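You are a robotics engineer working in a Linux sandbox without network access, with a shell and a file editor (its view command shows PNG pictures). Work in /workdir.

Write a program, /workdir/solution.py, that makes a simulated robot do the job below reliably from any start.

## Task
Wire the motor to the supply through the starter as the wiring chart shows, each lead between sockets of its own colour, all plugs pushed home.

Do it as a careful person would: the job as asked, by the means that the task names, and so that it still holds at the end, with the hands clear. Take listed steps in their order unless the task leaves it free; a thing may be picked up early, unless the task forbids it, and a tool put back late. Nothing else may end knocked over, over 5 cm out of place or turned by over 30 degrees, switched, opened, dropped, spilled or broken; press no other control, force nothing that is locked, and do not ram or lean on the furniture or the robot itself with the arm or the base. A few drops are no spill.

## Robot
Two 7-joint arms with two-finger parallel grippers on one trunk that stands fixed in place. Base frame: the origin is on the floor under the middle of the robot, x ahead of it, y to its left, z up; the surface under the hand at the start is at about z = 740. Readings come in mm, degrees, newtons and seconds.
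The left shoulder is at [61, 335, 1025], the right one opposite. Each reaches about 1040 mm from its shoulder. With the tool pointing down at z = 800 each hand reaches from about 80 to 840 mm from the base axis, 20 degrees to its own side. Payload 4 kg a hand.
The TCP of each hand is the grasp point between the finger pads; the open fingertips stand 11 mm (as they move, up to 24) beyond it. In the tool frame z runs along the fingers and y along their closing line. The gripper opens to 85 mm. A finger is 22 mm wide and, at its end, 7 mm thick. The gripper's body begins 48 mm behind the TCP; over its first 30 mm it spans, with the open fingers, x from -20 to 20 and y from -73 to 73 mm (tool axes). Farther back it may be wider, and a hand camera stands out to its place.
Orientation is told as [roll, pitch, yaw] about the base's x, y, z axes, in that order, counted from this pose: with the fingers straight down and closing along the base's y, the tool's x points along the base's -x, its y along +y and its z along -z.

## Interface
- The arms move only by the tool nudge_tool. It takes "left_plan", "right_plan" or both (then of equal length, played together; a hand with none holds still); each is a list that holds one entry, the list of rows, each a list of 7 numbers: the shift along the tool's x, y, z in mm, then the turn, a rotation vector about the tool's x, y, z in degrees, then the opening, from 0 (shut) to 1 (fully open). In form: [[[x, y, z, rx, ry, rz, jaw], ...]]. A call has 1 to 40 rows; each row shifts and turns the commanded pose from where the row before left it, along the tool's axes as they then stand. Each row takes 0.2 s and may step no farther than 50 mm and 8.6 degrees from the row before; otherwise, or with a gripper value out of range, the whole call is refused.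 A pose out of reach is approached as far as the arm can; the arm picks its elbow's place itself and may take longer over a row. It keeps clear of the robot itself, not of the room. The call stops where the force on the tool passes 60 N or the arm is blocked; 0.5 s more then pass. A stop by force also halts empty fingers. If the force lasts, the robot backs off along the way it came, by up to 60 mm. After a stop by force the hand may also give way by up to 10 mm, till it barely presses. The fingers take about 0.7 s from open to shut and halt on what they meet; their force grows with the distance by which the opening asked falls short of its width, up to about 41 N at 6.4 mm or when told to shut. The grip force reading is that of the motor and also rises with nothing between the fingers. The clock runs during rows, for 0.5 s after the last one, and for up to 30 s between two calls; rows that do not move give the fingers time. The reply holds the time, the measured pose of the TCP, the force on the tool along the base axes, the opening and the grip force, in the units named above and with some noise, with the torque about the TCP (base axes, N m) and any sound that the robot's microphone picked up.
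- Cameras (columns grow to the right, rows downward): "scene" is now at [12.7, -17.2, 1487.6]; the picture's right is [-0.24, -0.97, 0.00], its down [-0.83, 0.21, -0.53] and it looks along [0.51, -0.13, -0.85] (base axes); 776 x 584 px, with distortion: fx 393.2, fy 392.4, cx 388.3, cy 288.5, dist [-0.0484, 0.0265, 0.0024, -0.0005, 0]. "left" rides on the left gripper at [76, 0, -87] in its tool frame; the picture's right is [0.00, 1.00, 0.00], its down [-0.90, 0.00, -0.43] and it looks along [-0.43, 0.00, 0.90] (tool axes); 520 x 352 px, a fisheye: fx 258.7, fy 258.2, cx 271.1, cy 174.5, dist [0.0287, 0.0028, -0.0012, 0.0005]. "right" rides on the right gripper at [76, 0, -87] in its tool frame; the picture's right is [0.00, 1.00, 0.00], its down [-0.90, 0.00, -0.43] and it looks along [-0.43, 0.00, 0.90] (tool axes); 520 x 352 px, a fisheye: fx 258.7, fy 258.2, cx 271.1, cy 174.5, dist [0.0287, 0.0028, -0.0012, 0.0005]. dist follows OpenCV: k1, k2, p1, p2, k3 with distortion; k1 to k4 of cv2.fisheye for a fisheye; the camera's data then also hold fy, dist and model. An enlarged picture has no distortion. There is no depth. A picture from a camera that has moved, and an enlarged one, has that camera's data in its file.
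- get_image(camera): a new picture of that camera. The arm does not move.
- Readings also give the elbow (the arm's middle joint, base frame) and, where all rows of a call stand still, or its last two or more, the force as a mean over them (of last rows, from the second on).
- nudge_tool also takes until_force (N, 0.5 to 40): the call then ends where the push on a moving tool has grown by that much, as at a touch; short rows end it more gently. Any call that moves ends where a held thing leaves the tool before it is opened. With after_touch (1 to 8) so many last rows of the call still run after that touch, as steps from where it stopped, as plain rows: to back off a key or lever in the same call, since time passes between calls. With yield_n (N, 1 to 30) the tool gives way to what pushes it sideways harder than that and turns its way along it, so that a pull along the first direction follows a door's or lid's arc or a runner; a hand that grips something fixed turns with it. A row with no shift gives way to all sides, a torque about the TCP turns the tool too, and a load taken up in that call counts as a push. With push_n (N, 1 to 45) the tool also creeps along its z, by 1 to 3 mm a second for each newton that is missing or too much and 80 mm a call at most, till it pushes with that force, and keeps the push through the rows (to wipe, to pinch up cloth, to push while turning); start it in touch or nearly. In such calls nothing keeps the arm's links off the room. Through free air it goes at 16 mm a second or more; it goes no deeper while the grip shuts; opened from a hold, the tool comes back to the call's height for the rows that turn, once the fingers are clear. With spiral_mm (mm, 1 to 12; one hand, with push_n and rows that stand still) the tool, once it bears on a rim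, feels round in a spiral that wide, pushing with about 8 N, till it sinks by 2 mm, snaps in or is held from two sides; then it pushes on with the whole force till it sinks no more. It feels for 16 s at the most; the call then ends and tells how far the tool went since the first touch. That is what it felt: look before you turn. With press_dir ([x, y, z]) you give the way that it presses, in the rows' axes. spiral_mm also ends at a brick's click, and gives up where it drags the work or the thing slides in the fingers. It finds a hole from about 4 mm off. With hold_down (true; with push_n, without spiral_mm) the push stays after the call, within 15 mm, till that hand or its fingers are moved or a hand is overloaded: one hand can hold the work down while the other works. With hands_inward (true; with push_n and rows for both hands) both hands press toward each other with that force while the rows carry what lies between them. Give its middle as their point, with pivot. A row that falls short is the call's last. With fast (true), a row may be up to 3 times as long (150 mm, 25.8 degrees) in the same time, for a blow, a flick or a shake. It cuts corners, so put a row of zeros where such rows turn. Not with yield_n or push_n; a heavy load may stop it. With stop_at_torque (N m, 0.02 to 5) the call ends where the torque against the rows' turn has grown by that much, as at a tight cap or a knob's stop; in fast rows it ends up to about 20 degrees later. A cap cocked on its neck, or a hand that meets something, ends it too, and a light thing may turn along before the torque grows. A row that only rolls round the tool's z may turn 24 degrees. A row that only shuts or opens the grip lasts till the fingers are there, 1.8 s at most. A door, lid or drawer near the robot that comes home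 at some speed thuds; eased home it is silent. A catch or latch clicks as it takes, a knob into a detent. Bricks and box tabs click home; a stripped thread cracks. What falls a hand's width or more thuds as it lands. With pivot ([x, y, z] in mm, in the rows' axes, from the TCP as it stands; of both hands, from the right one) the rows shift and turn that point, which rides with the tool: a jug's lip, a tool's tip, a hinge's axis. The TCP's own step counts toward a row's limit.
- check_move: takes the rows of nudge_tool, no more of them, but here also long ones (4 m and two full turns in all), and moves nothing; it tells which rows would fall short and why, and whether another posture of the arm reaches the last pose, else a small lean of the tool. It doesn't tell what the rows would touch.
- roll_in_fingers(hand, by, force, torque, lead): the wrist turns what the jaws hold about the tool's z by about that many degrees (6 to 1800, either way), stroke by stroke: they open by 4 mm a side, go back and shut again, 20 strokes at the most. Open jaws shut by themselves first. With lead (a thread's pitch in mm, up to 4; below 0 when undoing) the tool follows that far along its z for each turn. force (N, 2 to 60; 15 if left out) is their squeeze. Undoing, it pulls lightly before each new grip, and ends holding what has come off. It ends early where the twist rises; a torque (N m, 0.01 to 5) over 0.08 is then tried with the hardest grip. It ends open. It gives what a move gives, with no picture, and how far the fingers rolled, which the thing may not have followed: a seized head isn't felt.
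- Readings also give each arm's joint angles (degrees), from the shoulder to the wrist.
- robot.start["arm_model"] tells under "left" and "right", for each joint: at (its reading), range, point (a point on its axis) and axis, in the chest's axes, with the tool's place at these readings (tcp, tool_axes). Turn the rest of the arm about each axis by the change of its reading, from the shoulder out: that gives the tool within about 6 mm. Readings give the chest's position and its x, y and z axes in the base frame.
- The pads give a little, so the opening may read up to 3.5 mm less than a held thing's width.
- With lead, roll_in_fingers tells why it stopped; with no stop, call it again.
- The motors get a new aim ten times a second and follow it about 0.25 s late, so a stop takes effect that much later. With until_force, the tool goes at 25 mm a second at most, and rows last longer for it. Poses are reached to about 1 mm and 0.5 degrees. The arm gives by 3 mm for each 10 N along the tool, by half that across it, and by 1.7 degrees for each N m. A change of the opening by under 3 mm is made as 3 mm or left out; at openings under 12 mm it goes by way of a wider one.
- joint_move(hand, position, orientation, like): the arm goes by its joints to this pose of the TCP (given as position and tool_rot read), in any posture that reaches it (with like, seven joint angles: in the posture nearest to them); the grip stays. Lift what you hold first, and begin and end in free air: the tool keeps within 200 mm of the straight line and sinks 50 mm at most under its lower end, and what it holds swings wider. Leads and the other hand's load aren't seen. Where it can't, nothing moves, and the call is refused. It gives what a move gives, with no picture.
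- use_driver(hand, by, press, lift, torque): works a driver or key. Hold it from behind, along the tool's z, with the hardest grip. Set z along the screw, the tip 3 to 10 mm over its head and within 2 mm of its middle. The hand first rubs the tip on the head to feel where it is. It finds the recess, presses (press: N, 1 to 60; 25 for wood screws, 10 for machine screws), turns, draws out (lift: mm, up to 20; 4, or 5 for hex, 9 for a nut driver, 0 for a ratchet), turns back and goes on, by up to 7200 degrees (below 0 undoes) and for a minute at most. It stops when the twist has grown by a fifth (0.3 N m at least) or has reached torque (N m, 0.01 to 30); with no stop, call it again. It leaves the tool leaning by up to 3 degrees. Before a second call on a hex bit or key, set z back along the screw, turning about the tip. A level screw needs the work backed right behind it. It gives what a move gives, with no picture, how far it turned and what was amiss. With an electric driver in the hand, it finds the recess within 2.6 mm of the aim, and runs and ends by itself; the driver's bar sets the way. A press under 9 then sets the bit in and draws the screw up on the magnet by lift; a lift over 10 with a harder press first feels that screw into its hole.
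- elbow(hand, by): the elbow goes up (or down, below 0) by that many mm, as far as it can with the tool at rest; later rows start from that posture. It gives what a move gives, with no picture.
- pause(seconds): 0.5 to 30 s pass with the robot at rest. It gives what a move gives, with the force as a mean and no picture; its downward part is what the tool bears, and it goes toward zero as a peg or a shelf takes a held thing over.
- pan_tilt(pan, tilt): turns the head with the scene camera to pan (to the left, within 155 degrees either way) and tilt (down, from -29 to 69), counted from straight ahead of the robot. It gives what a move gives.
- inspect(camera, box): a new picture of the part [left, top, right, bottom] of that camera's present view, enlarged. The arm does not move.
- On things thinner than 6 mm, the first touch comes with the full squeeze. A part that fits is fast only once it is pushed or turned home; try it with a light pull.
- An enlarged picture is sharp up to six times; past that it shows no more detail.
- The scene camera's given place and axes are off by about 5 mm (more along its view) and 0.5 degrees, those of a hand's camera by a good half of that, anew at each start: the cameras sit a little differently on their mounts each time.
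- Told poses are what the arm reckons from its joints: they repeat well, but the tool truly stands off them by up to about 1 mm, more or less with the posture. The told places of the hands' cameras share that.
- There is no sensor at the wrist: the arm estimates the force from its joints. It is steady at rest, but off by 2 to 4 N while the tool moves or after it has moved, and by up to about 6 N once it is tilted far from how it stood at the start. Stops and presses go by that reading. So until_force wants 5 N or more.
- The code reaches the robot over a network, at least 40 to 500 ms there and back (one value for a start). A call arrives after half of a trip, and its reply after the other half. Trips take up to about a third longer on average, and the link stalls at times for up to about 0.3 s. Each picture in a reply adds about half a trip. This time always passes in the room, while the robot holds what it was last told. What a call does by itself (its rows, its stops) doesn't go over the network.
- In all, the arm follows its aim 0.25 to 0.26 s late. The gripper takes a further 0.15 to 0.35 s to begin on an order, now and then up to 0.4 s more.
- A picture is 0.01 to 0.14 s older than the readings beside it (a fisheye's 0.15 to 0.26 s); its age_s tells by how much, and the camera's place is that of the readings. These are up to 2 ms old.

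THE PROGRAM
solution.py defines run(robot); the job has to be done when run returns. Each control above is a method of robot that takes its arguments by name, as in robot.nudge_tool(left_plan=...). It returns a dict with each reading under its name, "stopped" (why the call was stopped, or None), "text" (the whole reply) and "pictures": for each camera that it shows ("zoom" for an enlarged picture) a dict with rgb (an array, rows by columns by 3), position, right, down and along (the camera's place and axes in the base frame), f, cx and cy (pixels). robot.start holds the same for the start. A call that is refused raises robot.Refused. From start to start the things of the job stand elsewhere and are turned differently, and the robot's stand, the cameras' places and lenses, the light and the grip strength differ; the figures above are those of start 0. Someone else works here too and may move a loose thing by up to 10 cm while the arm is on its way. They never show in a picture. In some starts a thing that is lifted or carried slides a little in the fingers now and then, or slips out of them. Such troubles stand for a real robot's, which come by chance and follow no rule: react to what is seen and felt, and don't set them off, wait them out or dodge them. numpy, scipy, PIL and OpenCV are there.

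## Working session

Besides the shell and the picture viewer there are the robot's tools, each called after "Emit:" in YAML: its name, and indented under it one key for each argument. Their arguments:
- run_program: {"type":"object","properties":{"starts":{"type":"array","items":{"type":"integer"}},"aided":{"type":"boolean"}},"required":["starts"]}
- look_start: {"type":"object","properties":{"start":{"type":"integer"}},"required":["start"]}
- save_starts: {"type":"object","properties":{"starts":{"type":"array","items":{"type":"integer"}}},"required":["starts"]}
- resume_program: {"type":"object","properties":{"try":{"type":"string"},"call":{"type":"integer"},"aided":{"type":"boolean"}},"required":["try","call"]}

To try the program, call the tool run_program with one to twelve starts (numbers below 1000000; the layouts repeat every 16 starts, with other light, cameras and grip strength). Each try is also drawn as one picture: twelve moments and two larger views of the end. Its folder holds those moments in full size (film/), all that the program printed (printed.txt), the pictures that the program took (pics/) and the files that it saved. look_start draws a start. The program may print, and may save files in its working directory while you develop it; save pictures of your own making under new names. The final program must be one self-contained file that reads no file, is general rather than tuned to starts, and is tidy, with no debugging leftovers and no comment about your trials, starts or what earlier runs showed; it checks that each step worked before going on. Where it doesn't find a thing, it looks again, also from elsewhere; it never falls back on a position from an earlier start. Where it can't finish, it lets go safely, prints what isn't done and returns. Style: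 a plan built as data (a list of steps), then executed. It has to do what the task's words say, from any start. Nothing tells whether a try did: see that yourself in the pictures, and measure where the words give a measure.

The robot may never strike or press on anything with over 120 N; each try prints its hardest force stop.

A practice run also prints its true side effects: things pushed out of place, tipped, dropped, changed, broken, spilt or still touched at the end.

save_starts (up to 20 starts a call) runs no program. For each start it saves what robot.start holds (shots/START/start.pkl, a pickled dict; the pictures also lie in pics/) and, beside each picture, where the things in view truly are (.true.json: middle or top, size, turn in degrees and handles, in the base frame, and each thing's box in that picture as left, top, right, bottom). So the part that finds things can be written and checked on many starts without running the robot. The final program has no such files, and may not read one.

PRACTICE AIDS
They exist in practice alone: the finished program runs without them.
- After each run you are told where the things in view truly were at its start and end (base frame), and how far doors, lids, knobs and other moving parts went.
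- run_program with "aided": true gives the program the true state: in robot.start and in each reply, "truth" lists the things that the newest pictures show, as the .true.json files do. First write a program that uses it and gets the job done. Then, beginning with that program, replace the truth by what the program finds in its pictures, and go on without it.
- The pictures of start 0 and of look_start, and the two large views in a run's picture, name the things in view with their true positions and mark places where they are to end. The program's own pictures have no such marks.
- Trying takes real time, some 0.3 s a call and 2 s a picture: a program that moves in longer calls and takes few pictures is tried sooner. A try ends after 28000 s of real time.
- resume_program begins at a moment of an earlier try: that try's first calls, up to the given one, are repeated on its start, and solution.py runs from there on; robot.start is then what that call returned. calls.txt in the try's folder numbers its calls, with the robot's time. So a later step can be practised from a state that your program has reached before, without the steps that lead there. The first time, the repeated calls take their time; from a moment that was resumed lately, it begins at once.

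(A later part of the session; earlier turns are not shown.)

```bash
cd /workdir; cat src/p1.py src/p2.py
```

```text
"""Wires a motor to its supply through a starter with eight patch leads.

Places are in mm in the bench frame: the origin is on the table top under
socket L1, x runs into the panels, y to the left and z up.
"""
from dataclasses import dataclass

import cv2
import numpy as np
from scipy.optimize import least_squares, minimize
from scipy.spatial.transform import Rotation

# ------------------------------------------------------------------ the job

CHART = [('2', 'U'), ('4', 'V'), ('6', 'W'), ('L1', '1'), ('L3', '5'), ('N', 'A2'), ('L2', '3'), ('C', 'A1')]
SOCKETS = {  # name: (place in the row, colour)
    'L1': (0, 'yellow'), 'L2': (1, 'green'), 'L3': (2, 'red'), 'N': (3, 'blue'), 'C': (4, 'black'),
    '1': (6, 'yellow'), '3': (7, 'green'), '5': (8, 'red'), 'A2': (9, 'blue'), 'A1': (10, 'black'),
    '2': (11, 'yellow'), '4': (12, 'green'), '6': (13, 'red'),
    'U': (15, 'yellow'), 'V': (16, 'green'), 'W': (17, 'red'),
}
HUES = {'red': 0, 'yellow': 47, 'green': 140, 'blue': 222}
COLOURS = (*HUES, 'black')
SIDES = {'left': 1, 'right': -1}

TABLE_Z = 740.0
SOCKET_PITCH, SOCKET_Z, RING_RADIUS = 36.0, 45.0, 9.1
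PLUG_RADIUS, PLUG_TIP, PLUG_HOME = 7.0, 25.5, 17.2
PLUG_SHAPE = (  # shroud, body and strain relief as rims: (along the axis from the middle, radius)
    ((9.5, 3.8), (24.8, 3.8), (25.5, 3.2)),
    ((-26, 4.8), (-22.3, 6.6), (7.5, 6.6), (9.5, 5.4)),
    ((-35.8, 2.75), (-26, 3.8)))
X, Y, Z = np.eye(3)


class Trouble(Exception):
    """A step that could not be done."""


def unit(v):
    return v / np.linalg.norm(v, axis=-1, keepdims=True)


def heading(yaw):
    """The level unit vector(s) at this yaw in degrees."""
    a = np.radians(yaw)
    return np.stack([np.cos(a), np.sin(a), np.zeros_like(a)], -1)


def turn(axis, degrees):
    return Rotation.from_rotvec(np.multiply(axis, degrees), degrees=True).as_matrix()


def wrap(degrees):
    return (degrees + 180) % 360 - 180


def grid(*ranges):
    """All points of a grid, as an array [..., len(ranges)]."""
    return np.stack(np.meshgrid(*ranges, indexing='ij'), -1).astype(float)


def nominal(name):
    """Where a socket's mouth belongs in the row."""
    return np.array([0, -SOCKET_PITCH * SOCKETS[name][0], SOCKET_Z])


def seat(name):
    """Where the middle of a plug is that is pushed home in a socket."""
    return nominal(name) + (PLUG_HOME - PLUG_TIP) * X


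@dataclass
class Frame:
    """An origin and three axes (the columns), told in an outer frame."""
    origin: np.ndarray
    axes: np.ndarray

    def inward(self, points):
        return (np.asarray(points, float) - self.origin) @ self.axes

    def outward(self, points):
        return np.asarray(points, float) @ self.axes.T + self.origin


BASE = Frame(np.zeros(3), np.eye(3))


# ------------------------------------------------------------------ cameras

class View:
    """A picture and its camera, told in a given frame.

    fix corrects the camera's mount: a shift (mm) and a turn (degrees) in its own axes.
    """

    def __init__(self, picture, frame=BASE, fix=np.zeros(6)):
        self.rgb = picture['rgb']
        u, _, v = np.linalg.svd(np.array([picture[k] for k in ('right', 'down', 'along')], float))
        told = u @ v @ frame.axes
        self.position = frame.inward(picture['position']) + fix[:3] @ told
        self.axes = turn(fix[3:], 1).T @ told
        self.focal = np.array([picture['f'], picture.get('fy', picture['f'])])
        self.middle = np.array([picture['cx'], picture['cy']])
        self.model = picture.get('model')
        self.dist = picture.get('dist')

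    def project(self, points):
        seen = (np.asarray(points, float) - self.position) @ self.axes.T
        n = seen[..., :2] / np.maximum(seen[..., 2:], 1e-3)
        r2 = (n ** 2).sum(-1, keepdims=True)
        if self.model == 'fisheye':
            r = np.sqrt(r2) + 1e-12
            angle = np.arctan(r)
            n = n * angle * np.polyval([*self.dist[::-1], 1], angle ** 2) / r
        elif self.dist is not None:
            k1, k2, p1, p2, k3 = self.dist
            x, y = n[..., :1], n[..., 1:]
            n = n * (1 + r2 * (k1 + r2 * (k2 + r2 * k3))) + np.concatenate(
                [2 * p1 * x * y + p2 * (r2 + 2 * x * x), p1 * (r2 + 2 * y * y) + 2 * p2 * x * y], -1)
        return n * self.focal + self.middle

    def shows(self, points, margin=1):
        pixels = self.project(points)
        return ((pixels >= margin) & (pixels < np.array(self.rgb.shape[1::-1]) - margin)).all(-1)

    def sample(self, image, points):
        """What an image of this view holds at a 2-D array of points."""
        pixels = self.project(points).astype(np.float32)
        return cv2.remap(image, pixels, None, cv2.INTER_LINEAR, borderMode=cv2.BORDER_REPLICATE)

    def box(self, points):
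        """The part of the picture that holds the points."""
        pixels = self.project(points).reshape(-1, 2)
        pixels = np.clip(pixels, 0, np.array(self.rgb.shape[1::-1]) - 1)
        return [int(v) for v in (*pixels.min(0), *pixels.max(0))]

    def onto(self, point, normal, level):
        """Slides a point along its line of sight to the plane point . normal = level."""
        ray = point - self.position
        return point + ray * np.expand_dims((level - point @ normal) / (ray @ normal), -1)


def white_of(rgb):
    """The colour of the pale ground that fills much of a picture."""
    pixels = rgb.reshape(-1, 3).astype(np.float32)
    light = pixels.min(1)
    low, high = np.percentile(light, [70, 92])
    return np.maximum(np.median(pixels[(light >= low) & (light <= high)], axis=0), 1)


def evened(rgb, size):
    """A picture with its white ground at 1, and shadows wider than size pixels taken out."""
    rgb = (rgb / white_of(rgb)).astype(np.float32)
    ground = cv2.morphologyEx(cv2.blur(rgb.min(-1), (3, 3)), cv2.MORPH_CLOSE, np.ones((size, size)))
    return rgb / cv2.blur(ground, (5, 5)).clip(0.35, 1.2)[..., None]


def tints(rgb):
    """For each lead colour, how much each pixel of a white-balanced picture is of it (0 to 1)."""
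    hsv = cv2.cvtColor(rgb.astype(np.float32), cv2.COLOR_RGB2HSV)
    hue, light = hsv[..., 0], hsv[..., 2]
    chroma = hsv[..., 1] * light / (light + 0.05)
    vivid = np.clip((chroma - 0.2) / 0.35, 0, 1)
    maps = {c: vivid * np.clip((34 - abs(wrap(hue - h))) / 12, 0, 1) for c, h in HUES.items()}
    maps['black'] = np.clip((0.6 - light) / 0.25, 0, 1) * np.clip((0.45 - chroma) / 0.2, 0, 1)
    return maps


# ------------------------------------------------------------------ sockets

def find_row(view):
    """The bench frame, from the row of coloured rings in a picture; None if it is not seen."""
    maps = tints(view.rgb / white_of(view.rgb))
    image = np.dstack([maps[c] for c in HUES])
    half, span = int(SOCKET_PITCH / 4), int(-nominal('W')[1] / 2)
    level = grid(np.arange(350, 950, 2), np.arange(700, -900, -2), [TABLE_Z + SOCKET_Z])[:, :, 0]
    width = level.shape[1] - span - 2 * half
    rings = [(place * 2 * half + half, COLOURS.index(colour))
             for place, colour in SOCKETS.values() if colour in HUES]
    best, bench = 0.06 * len(rings), None
    for yaw in np.arange(-20, 20.1, 0.75):
        points = level @ turn(Z, yaw).T
        top = cv2.GaussianBlur(view.sample(image, points), (0, 0), 2)
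        score = 0
        for at, c in rings:
            here, before, after = (top[:, k:k + width, c] for k in (at, at - half, at + half))
            score = score + 0.3 * np.tanh((here - np.maximum(before, after)) / 0.3)
        if score.max() > best:
            i, j = np.unravel_index(score.argmax(), score.shape)
            best, bench = score.max(), Frame(points[i, j + half] - SOCKET_Z * Z, turn(Z, yaw))
    return bench


def find_ring(view, near, colour, reach):
    """The middle of the socket's ring that is seen within reach of a point of the panel, or None."""
    step, rim = 0.25, RING_RADIUS + 2.5
    span = np.arange(-reach - rim, reach + rim + step / 2, step)
    points = near + grid([0], span, span)[0]
    patch = view.sample(view.rgb, points).astype(np.float32)
    patch /= white_of(patch)
    ink = np.clip((0.8 - patch.min(-1)) / 0.4, 0, 1)
    offsets = np.arange(-rim, rim + step / 2, step)
    radius = np.linalg.norm(grid(offsets, offsets), axis=-1).astype(np.float32)
    edge = (RING_RADIUS - radius) * np.exp(-(radius - RING_RADIUS) ** 2 / 1.6)
    edge = np.where(edge > 0, edge / edge[edge > 0].sum(), -edge / edge[edge < 0].sum())
    band = (abs(radius - 6.8) < 0.8).astype(np.float32)
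    score = cv2.matchTemplate(ink, edge, cv2.TM_CCORR)
    coloured = cv2.matchTemplate(tints(patch)[colour], band / band.sum(), cv2.TM_CCORR) > 0.3
    i, j = np.unravel_index((score * coloured).argmax(), score.shape)
    if score[i, j] < 0.28 or min(i, j) == 0 or max(i, j) == len(score) - 1:
        return None
    peak = score[i - 1:i + 2, j - 1:j + 2]
    peak = peak - peak.min() + 1e-9
    shift = (peak[..., None] * grid([-1, 0, 1], [-1, 0, 1])).sum((0, 1)) / peak.sum()
    middle = points[i + len(offsets) // 2, j + len(offsets) // 2] + np.array([0, *shift]) * step
    return middle if view.shows(middle, 15) else None


def sight_rings(picture, bench, fix, within):
    """The sockets near enough that a picture shows: (picture, their places, their pixels)."""
    view = View(picture, bench, fix)
    places, pixels = [], []
    for name, (_, colour) in SOCKETS.items():
        place = nominal(name)
        if np.linalg.norm(place - view.position) < within and view.shows(place):
            ring = find_ring(view, place, colour, 22)
            if ring is not None:
                places.append(place)
                pixels.append(view.project(ring))
    return picture, np.reshape(places, (-1, 3)), np.reshape(pixels, (-1, 2))


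def adjust(bench, sightings):
    """The bench frame and the cameras' fixes that best explain {camera: [sighting, ...]}."""
    spreads = {camera: [5, 5, 12, 0.5, 0.5, 0.5] if camera == 'scene' else [3, 3, 4, 0.3, 0.3, 0.3]
               for camera in sightings}

    def unpack(x):
        return (Frame(bench.outward(x[:3]), bench.axes @ turn(Z, x[3])),
                dict(zip(sightings, x[4:].reshape(-1, 6))))

    def misfit(x):
        frame, fixes = unpack(x)
        terms = [[(frame.origin[2] - TABLE_Z) / 3]]
        for camera, seen in sightings.items():
            terms.append(fixes[camera] / spreads[camera])
            terms += [(View(picture, frame, fixes[camera]).project(places) - pixels).ravel() / 0.6
                      for picture, places, pixels in seen]
        return np.concatenate(terms)

    return unpack(least_squares(misfit, np.zeros(4 + 6 * len(sightings)), loss='soft_l1').x)


# ------------------------------------------------------------------ plugs

@dataclass
class Plug:
    """A plug that lies on the table."""
    colour: str
    middle: np.ndarray
    yaw: float
    likeness: float

    def at(self, along):
        return self.middle + along * heading(self.yaw)


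def plug_probes():
    """Points that tell a plug: (along, across, weight), with weights above 0 inside it."""
    probes = []
    for stations, offsets, weight in (
            ((6, 0, -6, -12, -18, -23), (-4.8, 0, 4.8), 0.5), ((15, 19, 23), (-2, 2), 0.3),
            ((-31, -38, -44), (0,), 0.2), ((3, -4, -11, -18), (-9.5, 9.5), -0.3),
            ((19, 23), (-6.5, 6.5), -0.15), ((-36, -42), (-4.8, 4.8), -0.15), ((33, 37), (-1.5, 1.5), -0.25)):
        share = weight / len(stations) / len(offsets)
        probes += [(along, across, share) for along in stations for across in offsets]
    return np.array(probes).T


PROBES = plug_probes()


def likeness(view, tint, poses):
    """How much a tint looks like a lying plug (1 at best) at each of the poses (x, y, yaw)."""
    along, across, weights = PROBES
    scores = []
    for part in np.array_split(poses, len(poses) // 8000 + 1):
        middles, axes = np.c_[part[:, :2], np.full(len(part), PLUG_RADIUS)], heading(part[:, 2])
        sides = unit(np.cross(axes, middles - view.position))
        points = middles[:, None] + along[:, None] * axes[:, None] + across[:, None] * sides[:, None]
        scores.append(view.sample(tint, points) @ weights)
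    return np.concatenate(scores)


def match_plug(view, tint, colour, poses):
    """The best plug at or near the given poses, either way round."""
    best, matches = poses[likeness(view, tint, poses).argmax()], []
    for pose in (best, best + [*(-16 * heading(best[2])[:2]), 180]):
        for step in (1.2, 0.4):
            poses = pose + step * grid(range(-3, 4), range(-3, 4), range(-6, 7, 2)).reshape(-1, 3)
            scores = likeness(view, tint, poses)
            pose = np.average(poses, axis=0, weights=np.exp((scores - scores.max()) * 200))
        matches.append(Plug(colour, np.array([*pose[:2], PLUG_RADIUS]), wrap(pose[2]), float(scores.max())))
    return max(matches, key=lambda plug: plug.likeness)


def outline(view, points, shape):
    """A mask of the convex solid with these corners."""
    mask = np.zeros(shape[:2], np.uint8)
    hull = cv2.convexHull(np.round(view.project(points).reshape(-1, 2) * 16).astype(np.int32))
    return cv2.fillConvexPoly(mask, hull, 1, shift=4) > 0


def plug_pieces(middle, axis, margin=0.0):
    """The rims of each piece of a plug."""
    side = unit(np.cross(axis, Z + 0.01 * Y))
    circle = heading(np.arange(0, 360, 15))[:, :2] @ [side, np.cross(axis, side)]
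    return [np.concatenate([middle + along * axis + (radius + margin) * circle for along, radius in rims])
            for rims in PLUG_SHAPE]


BOXES = ((-1, 135, -640, 28, 100), (60, 400, -720, -480, 190))  # (x, x, y, y, top): the boxes, the motor
MAP_X, MAP_Y = np.arange(260, -400, -1.0), np.arange(360, -1000, -1.0)


class Survey:
    """A map of the table at a millimetre a pixel, with the loose plugs on it."""

    def __init__(self, views, edges=None):
        points = grid(MAP_X, MAP_Y, [0])[:, :, 0]
        total, weights = 1e-3, 1e-3
        for view in views:
            weight = cv2.distanceTransform(np.uint8(view.shows(points, 2)), cv2.DIST_L1, 3).clip(0, 500) ** 2
            patch = view.sample(view.rgb, points).astype(np.float32)
            front = (weight > 0) & (points[..., 0] > -260) & (points[..., 0] < -40) & (abs(points[..., 1] + 320) < 560)
            total, weights = total + weight[..., None] * patch / white_of(patch[front]), weights + weight
        self.rgb = total / weights[..., None]
        x, y, height = views[0].position
        self.view = View({'rgb': self.rgb, 'position': (x, y, height), 'right': -Y, 'down': -X, 'along': -Z,
                          'f': height, 'cx': MAP_Y[0] - y, 'cy': MAP_X[0] - x})
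        self.points, self.seen = points, weights > 0.5
        self.near, self.right, self.left = self.edges = edges or self.find_edges()
        self.table = (points[..., 0] > self.near) & (points[..., 1] > self.right) & (points[..., 1] < self.left)
        self.hidden = np.zeros_like(self.table)
        for x0, x1, y0, y1, top in BOXES:
            self.hidden |= outline(self.view, grid([x0, x1], [y0, y1], [0, top]), self.rgb.shape)
        self.hidden |= (points[..., 0] > 100) & (points[..., 1] < 60) & (points[..., 1] > -720)
        self.tints = tints(evened(self.rgb, 31))
        self.filled = {name for name in SOCKETS if self.has_plug(name)}
        for tint in self.tints.values():
            tint[self.hidden | (points[..., 1] > self.left)] = 0
        self.tints['black'][~self.table] = 0
        self.plugs = [plug for colour in COLOURS for plug in self.find_plugs(colour)]
        self.taken = sum(self.tints.values()) > 0.5
        self.busy = np.float32(self.taken | self.hidden | ~self.table)
        for plug in self.plugs:
            self.busy[outline(self.view, plug_pieces(plug.middle, heading(plug.yaw), 6)[1], self.busy.shape)] = 2

    def find_edges(self):
        """Where the table ends: the x of its near edge, the y of its right and left edges."""
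        def drop(profile, places):
            return float(places[4:][np.argmax(np.append(abs(profile[:-7] - profile[7:]) > 0.06, True))])
        light = self.rgb.min(-1) * self.seen
        across = np.percentile(light[MAP_X < -200][:, abs(MAP_Y + 320) < 450], 70, axis=1)
        along = np.percentile(light[abs(MAP_X + 70) < 220], 88, axis=0)
        return (drop(across, MAP_X[MAP_X < -200]), drop(along[MAP_Y < -760], MAP_Y[MAP_Y < -760]),
                drop(along[MAP_Y > 100][::-1], MAP_Y[MAP_Y > 100][::-1]))

    def has_plug(self, name):
        """Whether a plug of the right colour stands out of a socket."""
        side = unit(np.cross(X, seat(name) - self.view.position))
        body = seat(name) + grid(range(-24, -9, 2), [-3, 0, 3]) @ [X, side]
        share = self.view.sample(self.tints[SOCKETS[name][1]], body).mean()
        self.shares = {**getattr(self, 'shares', {}), name: round(float(share), 2)} #dev
        return share > 0.55

    def find_plugs(self, colour):
        """The loose plugs of a colour; cables side by side can pass for one, so doubtful extras are left out."""
        tint = self.tints[colour].copy()
        for name in self.filled:
            for piece in plug_pieces(seat(name), X, 3):
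                tint[outline(self.view, piece, tint.shape)] = 0
        thick = (cv2.blur(tint, (11, 11)) > 0.62) & self.table
        places = self.view.onto(self.points[::2, ::2][thick[::2, ::2]], Z, PLUG_RADIUS)[:, :2]
        yaws = np.arange(0, 360, 7.5)
        poses = np.c_[np.repeat(places, len(yaws), 0), np.tile(yaws, len(places))]
        if not len(poses):
            return []
        scores, plugs = likeness(self.view, tint, poses), []
        while scores.max() > 0.5:
            plug = match_plug(self.view, tint, colour, poses[[scores.argmax()]])
            scores[scores.argmax()] = 0
            if plug.likeness > 0.7 and all(np.linalg.norm(plug.at(-8) - p.at(-8)) > 11 for p in plugs):
                plugs.append(plug)
            offset = (poses[:, :2] - 8 * heading(poses[:, 2])[:, :2] - plug.at(-8)[:2]) @ turn(Z, plug.yaw)[:2, :2]
            scores[(abs(offset) < (30, 9)).all(1)] = 0
        plugs.sort(key=lambda p: -p.likeness)
        return [plug for rank, plug in enumerate(plugs) if rank < self.due(colour) or plug.likeness > 0.85]

    def due(self, colour):
        """How many plugs of a colour the empty sockets call for."""
        return sum(SOCKETS[name][1] == colour for name in SOCKETS.keys() - self.filled)

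    def loose(self, colour):
        return [plug for plug in self.plugs if plug.colour == colour]

    def others(self, plug):
        """A map of all that lies on the table but this plug."""
        taken = np.float32(self.taken)
        for piece in plug_pieces(plug.middle, heading(plug.yaw), 2):
            taken[outline(self.view, piece, taken.shape)] = 0
        return taken

    def joined(self, plug, name):
        """Whether a cable of a plug's colour is seen to run from it to a socket."""
        own = np.uint8(self.tints[plug.colour] > 0.35)
        crossings = self.taken & cv2.dilate(own, np.ones((21, 21)))
        labels = cv2.connectedComponents(cv2.dilate(own | crossings, np.ones((5, 5))))[1]
        here, there = self.view.sample(np.float32(labels), [[plug.middle, seat(name) - 40 * X]])[0]
        return here == there

    def crowding(self, middle, yaw, length, width):
        """The share of an oblong, of this half length and half width, that is not bare table."""
        oblong = grid(np.arange(-length, length, 2), np.arange(-width, width, 2), [0])[:, :, 0]
        return float(self.view.sample(self.busy, middle * [1, 1, 0] + oblong @ turn(Z, yaw).T).mean())


def fit_plug(view, tint, ignore, middle, axis, pitch_spread):
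    """The middle and axis of a plug near the given ones, and the share of it that is not of its colour.

    The plug may have slid along its axis or tipped, but not left it: one view cannot tell that apart.
    """
    DUMP(view, tint, ignore, middle, axis, pitch_spread) #dev
    up = np.cross(axis, Y)
    cable = middle + grid([-24, -60], [-2.8, 2.8]) @ [axis, Y]
    valid = np.float32(~ignore & ~outline(view, cable, tint.shape))
    gain = valid * (1 - 2 * tint)
    spread = np.array([4, 1.5, pitch_spread, 1])  # along, across, pitch, yaw

    def placed(x):
        along, across, pitch, yaw = np.clip(x, -4, 4) * spread
        return middle + along * axis + across * Y, turn(up, yaw) @ turn(Y, pitch) @ axis

    def drawn(x):
        image = np.zeros(tint.shape, np.uint8)
        for piece in plug_pieces(*placed(x)):
            hull = cv2.convexHull(np.round(view.project(piece) * 16).astype(np.int32))
            cv2.fillConvexPoly(image, hull, 255, cv2.LINE_AA, shift=4)
        return np.float32(image) / 255

    def misfit(x):
        return float((drawn(x) * gain).sum()) + 25 * np.log1p(x ** 2).sum()

    x = min(grid(np.arange(-3, 2.1, 0.5), [0], range(-4, 5), [0]).reshape(-1, 4), key=misfit)
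    for size in (0.5, 0.2):
        x = minimize(misfit, x, method='Nelder-Mead', options={
            'initial_simplex': np.r_[[x], x + size * np.eye(4)], 'xatol': 0.01, 'fatol': 0.5, 'maxfev': 300}).x
    image = drawn(x) * valid
    NOTE('  fit', x * spread) #dev
    DRAWN(view.rgb, image, ignore) #dev
    return *placed(x), float(1 - (image * tint).sum() / max(image.sum(), 1))
```

```bash
cd /workdir; cat src/p3.py
```

```text
# ------------------------------------------------------------------ arms

DOWN = np.diag([-1.0, 1.0, -1.0])
REST_JOINTS = [-78, 30, -92, 90, 40, 76, 145]
WRIST_LENGTH = 310.0


def tool_axes(attitude):
    """The tool's axes for (yaw, lean, roll): lean tips the fingers ahead, roll to the left."""
    yaw, lean, roll = attitude
    return turn(Z, yaw) @ turn(X, roll) @ turn(Y, -lean) @ DOWN


class Arm:
    """One arm with its gripper and camera, moved through poses (place, attitude) in the bench frame."""

    def __init__(self, robot, side):
        self.robot, self.side, self.sign = robot, side, SIDES[side]
        self.bench, self.fix = BASE, np.zeros(6)
        self.reply, self.attitude = robot.start, np.zeros(3)
        self.jaw, self.resting, self.snapped = 1.0, False, False
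        self.held = None  # middle and axis of the plug between the fingers, in the tool frame
        self.aim = self.tool
        self.lens = View(robot.start['pictures'][side], self.tool)

    def reading(self, name):
        return np.array(self.reply[f'{self.side}_{name}'], float)

    @property
    def tool(self):
        """The measured tool frame."""
        axes = Rotation.from_euler('xyz', self.reading('tool_rot'), degrees=True).as_matrix() @ DOWN
        return Frame(self.bench.inward(self.reading('position')), self.bench.axes.T @ axes)

    @property
    def force(self):
        return self.reading('force') @ self.bench.axes

    @property
    def holding(self):
        """Whether the fingers are shut on a plug's body."""
        return 11.5 < self.reading('width') < 15.5 and self.jaw == 0

    @property
    def tip(self):
        """Where the tip of the held plug is."""
        return self.tool.outward(self.held[0] + PLUG_TIP * self.held[1])

    @property
    def shoulder(self):
        return self.bench.inward([61, 335 * self.sign, 1025])

    def resync(self):
        """Takes the measured pose for the commanded one."""
        self.aim = self.tool

    def bearing(self, place):
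        """The yaw from the shoulder to a place."""
        x, y, _ = place - self.shoulder
        return float(np.degrees(np.arctan2(y, x)))

    def crossing(self, place):
        """The strain of a place so far across that the other hand, at rest, is near."""
        return max(0, -170 - self.sign * self.bench.outward(place)[1]) / 3

    def strain(self, place, attitude):
        """How near a pose is to the ends of the arm's range: 0 at ease, above 10 hardly in reach."""
        stretch = np.linalg.norm(place - WRIST_LENGTH * tool_axes(attitude)[:, 2] - self.shoulder)
        twist = self.sign * (attitude[0] - self.bearing(place))
        return max(0, abs(stretch - 495) - 185) / 4 + max(0, abs(twist - 110) - 125) / 5 + self.crossing(place)

    def eased(self, place, yaw, lean):
        """The pose at a place, as near to this lean and to no roll as the arm is at ease in."""
        options = [(yaw, lean + more, roll) for more in range(-15, 46, 5) for roll in range(-30, 31, 10)]
        return place, min(options, key=lambda a: abs(a[1] - lean) + 1.5 * abs(a[2]) + 12 * self.strain(place, a))

    def rows(self, poses, step, swing=6.5, gently=False):
        """Rows that lead straight through poses, and the frame and attitude that they end in."""
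        at, attitude = self.aim, self.attitude
        rows = []
        for place, goal in poses:
            start, goal = at.origin, np.asarray(goal, float)
            count = max(np.linalg.norm(place - start) / step, np.linalg.norm(goal - attitude) / swing + 0.3)
            count = max(int(1.6 * count) + 1, 12) if gently else int(count) + 1
            shares = np.arange(1, count + 1) / count
            for share in (1 - np.cos(np.pi * shares)) / 2 if gently else shares:
                point, axes = start + share * (place - start), tool_axes(attitude + share * (goal - attitude))
                spin = Rotation.from_matrix(at.axes.T @ axes).as_rotvec(degrees=True)
                spin *= min(1, 1.3 * swing / max(np.linalg.norm(spin), 1e-9))
                rows.append([*map(float, at.inward(point)), *map(float, spin), float(self.jaw)])
                at = Frame(point, at.axes @ turn(spin, 1))
            attitude = goal
        return rows, (at, attitude)

    def can_reach(self, poses):
        """Whether the arm can go through these poses from where it is."""
        try:
            reply = self.robot.check_move(**{f'{self.side}_plan': [self.rows(poses, 300, 45)[0]]})
        except self.robot.Refused:
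            NOTE('  check refused') #dev
            return False
        NOTE('  check', self.side, len(self.rows(poses, 300, 45)[0]), reply['text'][:260]) #dev
        return 'every row is in reach' in reply['text']

    def play(self, rows, **options):
        """Runs rows; returns why they were stopped, or None."""
        self.resting = False
        for part in np.array_split(rows, (len(rows) + 39) // 40):
            self.reply = self.robot.nudge_tool(**{f'{self.side}_plan': [part.tolist()]}, **options)
            self.snapped |= 'snap' in self.reply['text']
            if self.reply['stopped']:
                self.resync()
                return self.reply['stopped']
        return None

    def go(self, *poses, step=45, gently=False, **options):
        """Moves through poses; returns why it was stopped, or None."""
        rows, (self.aim, self.attitude) = self.rows(poses, step, gently=gently)
        stopped = self.play(rows, **options)
        LOG(self, 'go', len(rows), stopped) #dev
        return stopped

    def move(self, *poses, **options):
        """Moves through free air, and checks that it arrived with what it holds."""
        stopped = self.go(*poses, **options)
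        if self.held and not self.holding:
            raise Trouble('the plug slipped out of the fingers')
        if stopped or np.linalg.norm(self.tool.origin - self.aim.origin) > 8:
            self.resync()
            raise Trouble(f'the {self.side} hand did not arrive ({stopped or "out of reach"})')

    def shifted(self, shift):
        """The commanded pose, moved aside."""
        return self.aim.origin + shift, self.attitude

    def press(self, idle, travel):
        """Pushes toward the panels, ever harder, till a plug snaps in or the hand has gone so far.

        A bent arm also pushes aside, which jams a plug: the hand shifts to keep that force at its idle value.
        """
        end = self.tool.origin[0] + travel
        while not self.snapped and self.tool.origin[0] < end and self.aim.origin[0] < end + 25:
            load = self.force - idle
            if load[0] < -42 or self.go(self.shifted([2, *np.clip(0.8 * load[1:], -2.5, 2.5)]), step=2):
                break
        self.go((self.tool.origin, self.attitude), step=4)

    def wait(self):
        self.play([[0.0] * 6 + [float(self.jaw)]])

    def grip(self, opening):
        self.jaw, self.held = opening / 85, None
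        self.wait()
        LOG(self, 'grip') #dev

    def rest(self):
        """Takes the hand up and out of the head camera's view, with the elbow out."""
        if self.resting:
            return
        place, yaw, lean = [480, 480 * self.sign, 1120], 20 * self.sign, 20
        try:
            self.reply = self.robot.joint_move(
                hand=self.side, position=place, orientation=[0, -lean, yaw], like=REST_JOINTS)
        except self.robot.Refused:
            self.go(self.shifted(80 * Z), (self.bench.inward(place), (yaw, lean, 0)))
        self.attitude, self.resting = np.array([yaw, lean, 0.0]), True
        self.resync()
        LOG(self, 'rest', self.reply['stopped']) #dev

    def picture(self, points=None):
        """A picture by the hand's camera, of all that it sees or enlarged round some points."""
        self.wait()
        self.resync()
        if points is None:
            return self.robot.get_image(camera=self.side)['pictures'][self.side]
        box = self.lens.box(self.tool.inward(points))
        return self.robot.inspect(camera=self.side, box=box)['pictures']['zoom']


# ------------------------------------------------------------------ grasps

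FINGER_REACH, HOVER = 23.0, 90.0
GRIPPER = (  # sections along the tool: (z, half its x, half its y when shut, what a mm of opening adds to that)
    (23, 11, 9, 0.5), (10, 11, 11, 0.5), (0, 12, 15, 0.5), (-10, 13, 23, 0.45), (-20, 14, 32, 0.4),
    (-42, 20, 60, 0.15), (-60, 20, 62, 0.15), (-75, 20, 63, 0.1), (-100, 42, 62, 0))


def grasp_pose(point, yaw, lean):
    """The pose in which the fingertips end just under a plug's body, on both sides of a point of its axis."""
    attitude = np.array([yaw, lean, 0.0])
    fingers = tool_axes(attitude)[:, 2]
    height = FINGER_REACH * np.cos(np.radians(lean)) + 11 * abs(np.sin(np.radians(lean))) - PLUG_RADIUS
    return point + fingers * height / fingers[2], attitude


def pointing(held, tip, yaw=0):
    """The pose that holds a plug level, with its tip at a place."""
    middle, axis = held
    attitude = np.array([yaw, np.degrees(np.arctan2(axis[2], -axis[0])), 0])
    return tip - tool_axes(attitude) @ (middle + PLUG_TIP * axis), attitude


def room(pose, opening, filled=()):
    """How far the gripper stays, level, from the boxes and from the plugs in the filled sockets."""
    place, attitude = pose
    hull = [grid([-x, 0, x], np.linspace(-1, 1, 11) * (y + more * opening), [z]) for z, x, y, more in GRIPPER]
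    points = place + np.reshape(hull, (-1, 3)) @ tool_axes(attitude).T
    solids = [*BOXES, *[(-58, 0, nominal(name)[1] - 7, nominal(name)[1] + 7, 53) for name in filled]]
    gaps = [np.hypot(np.maximum(abs(points[:, 0] - (x0 + x1) / 2) - (x1 - x0) / 2, 0),
                     np.maximum(abs(points[:, 1] - (y0 + y1) / 2) - (y1 - y0) / 2, 0))[points[:, 2] < top + 8]
            for x0, x1, y0, y1, top in solids]
    return np.concatenate(gaps).min()


def pluggable(held):
    """Whether a plug that is held so goes home before the gripper meets the panel."""
    return room(pointing(held, nominal('A1') + PLUG_HOME * X), 0) > 0


@dataclass
class Grasp:
    """A way to take a plug: where along it, how far turned from it, and with what lean."""
    arm: Arm
    plug: Plug
    along: float = -11
    twist: float = 0
    lean: float = 15
    cost: float = 0

    @property
    def opening(self):
        return 25 + 0.45 * abs(self.twist)

    @property
    def pose(self):
        point = self.plug.at(self.along)
        easiest = self.arm.bearing(point) + 110 * self.arm.sign
        return grasp_pose(point, easiest + wrap(self.plug.yaw + self.twist - easiest), self.lean)

    @property
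    def held(self):
        """How the plug will sit in the fingers."""
        place, attitude = self.pose
        tool, axis = Frame(place, tool_axes(attitude)), heading(attitude[0])
        return tool.inward(self.plug.at(self.along) - self.along * axis), axis @ tool.axes

    @property
    def approach(self):
        place, attitude = self.pose
        return [(place + 180 * Z, attitude), (place + HOVER * Z, attitude)]

    @property
    def kind(self):
        return self.arm.side, self.along, self.twist, self.lean


def grasps(survey, plug, arms):
    """The ways to take a plug that keep clear of the boxes, with what speaks against each as its cost."""
    others, found = survey.others(plug), []
    for along, twist in grid([-11, -17, -7], [0, -14, 14, -28, 28]).reshape(-1, 2):
        half = 22.5 + 0.225 * abs(twist)
        footprint = grid(range(-14, 15), np.arange(-half, half), [-4])[:, :, 0] @ turn(Z, plug.yaw + twist).T
        crowd = survey.view.sample(others, plug.at(along) + footprint).sum()
        for arm in arms:
            for lean in (15, 5, 22, -5):
                grasp = Grasp(arm, plug, along, twist, lean)
                clear, strain = room(grasp.pose, grasp.opening, survey.filled), arm.strain(*grasp.pose)
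                if clear > 2 and strain < 14:
                    grasp.cost = (crowd / 10 + abs(along + 11) / 4 + abs(twist) / 3 + abs(lean - 14) / 4
                                  + 2 * max(0, 8 - clear) + strain + 150 * max(0, 0.85 - plug.likeness))
                    found.append(grasp)
    return found


# ------------------------------------------------------------------ routes

HANG_Z, TOUCH_Z, STAND_OFF = 450.0, 395.0, 40.0


def hanging(arm, point, height=HANG_Z):
    """The pose in which the free plug of a held lead hangs over a point of the table."""
    yaw = arm.bearing(point)
    return arm.eased(point * [1, 1, 0] + 45 * heading(yaw) + height * Z, yaw, 35)


def lifting(grasp):
    """The way up that draws a lead off the table."""
    return [hanging(grasp.arm, np.array([-140, grasp.plug.middle[1], 0]))]


def plugging(held, name):
    """The way from above to a socket, and into it."""
    return [pointing(held, nominal(name) + shift) for shift in (50 * Z - STAND_OFF * X, -STAND_OFF * X, 26 * X)]


def landing(arm, spot):
    """The way that sets the free plug of a hanging lead on a spot."""
    return [hanging(arm, spot), hanging(arm, spot, TOUCH_Z)]


def first_end(grasp, name, spot):
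    """The way from a grasp to a socket that leaves the lead's free plug on a spot."""
    return [*lifting(grasp), *landing(grasp.arm, spot), *plugging(grasp.held, name)]


def second_end(grasp, name):
    """The low way from a grasp to a socket."""
    return [grasp.approach[1], *plugging(grasp.held, name)]


def parking(grasp, spot, yaw, side):
    """The way that lays a lead down as a U, with the free plug on a spot and the held one beside it."""
    arm, held, berth = grasp.arm, grasp.held, Frame(spot, turn(Z, yaw))
    tip = berth.outward([PLUG_TIP, 45 * side, PLUG_RADIUS])
    return [*lifting(grasp), *landing(arm, berth.outward([20, 0, 0])),
            arm.eased(berth.outward([-70, 0, 265]), yaw, 25), arm.eased(berth.outward([-70, 25 * side, 130]), yaw, 15),
            pointing(held, tip + 40 * Z, yaw), pointing(held, tip + 3 * Z, yaw)]


def landing_spots(survey, arms, name, other):
    """Spots (cost, place) for a lead's free plug, from which it goes to the other socket."""
    side = np.sign(nominal(other)[1] - nominal(name)[1])
    spots = []
    for distance, angle in grid([210, 245, 280], range(95, 176, 8)).reshape(-1, 2):
        way = heading(side * angle)
        spot = nominal(name) * Y - 70 * X + distance * way
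        lying = Plug('', spot - 25 * way + PLUG_RADIUS * Z, side * (angle - 20), 1)
        strain = min(g.arm.strain(*g.pose) + g.arm.strain(*plugging(g.held, other)[2])
                     for g in (Grasp(arm, lying) for arm in arms))
        cost = (100 * survey.crowding(lying.middle, side * angle, 55, 45) + abs(distance - 255) / 15 + strain
                + max(0, survey.near + 110 - spot[0]) / 4 + max(0, spot[0] + 150) / 4)
        spots.append((cost, spot))
    return sorted(spots, key=lambda s: s[0])


def berths(survey, arm, goal=None):
    """Places (cost, spot, yaw, side) to lay a lead down: out of the sockets' way, or near the y of goal."""
    found = []
    for x, y, side in grid([-70, -20, 30], np.arange(survey.right + 50, survey.left - 50, 20), [-1, 1]).reshape(-1, 3):
        spot = np.array([x, y, 0])
        middle = spot + 20 * side * Y
        astray = max(0, 400 - abs(middle[1] - nominal('W')[1] / 2)) if goal is None else abs(y - goal) / 4
        for yaw in (0.4 * arm.bearing(spot), 0.8 * arm.bearing(spot)):
            strain = arm.strain(*grasp_pose(middle + PLUG_RADIUS * Z, yaw, 15))
            if astray < 60 and strain < 8:
                crowd = (2 * survey.crowding(middle, yaw, 50, 52)
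                         + survey.crowding(middle - 125 * heading(yaw), yaw, 75, 45))
                found.append((100 * crowd + astray / 2 + strain + abs(x + 20) / 25, spot, yaw, side))
    return sorted(found, key=lambda b: b[0])
```

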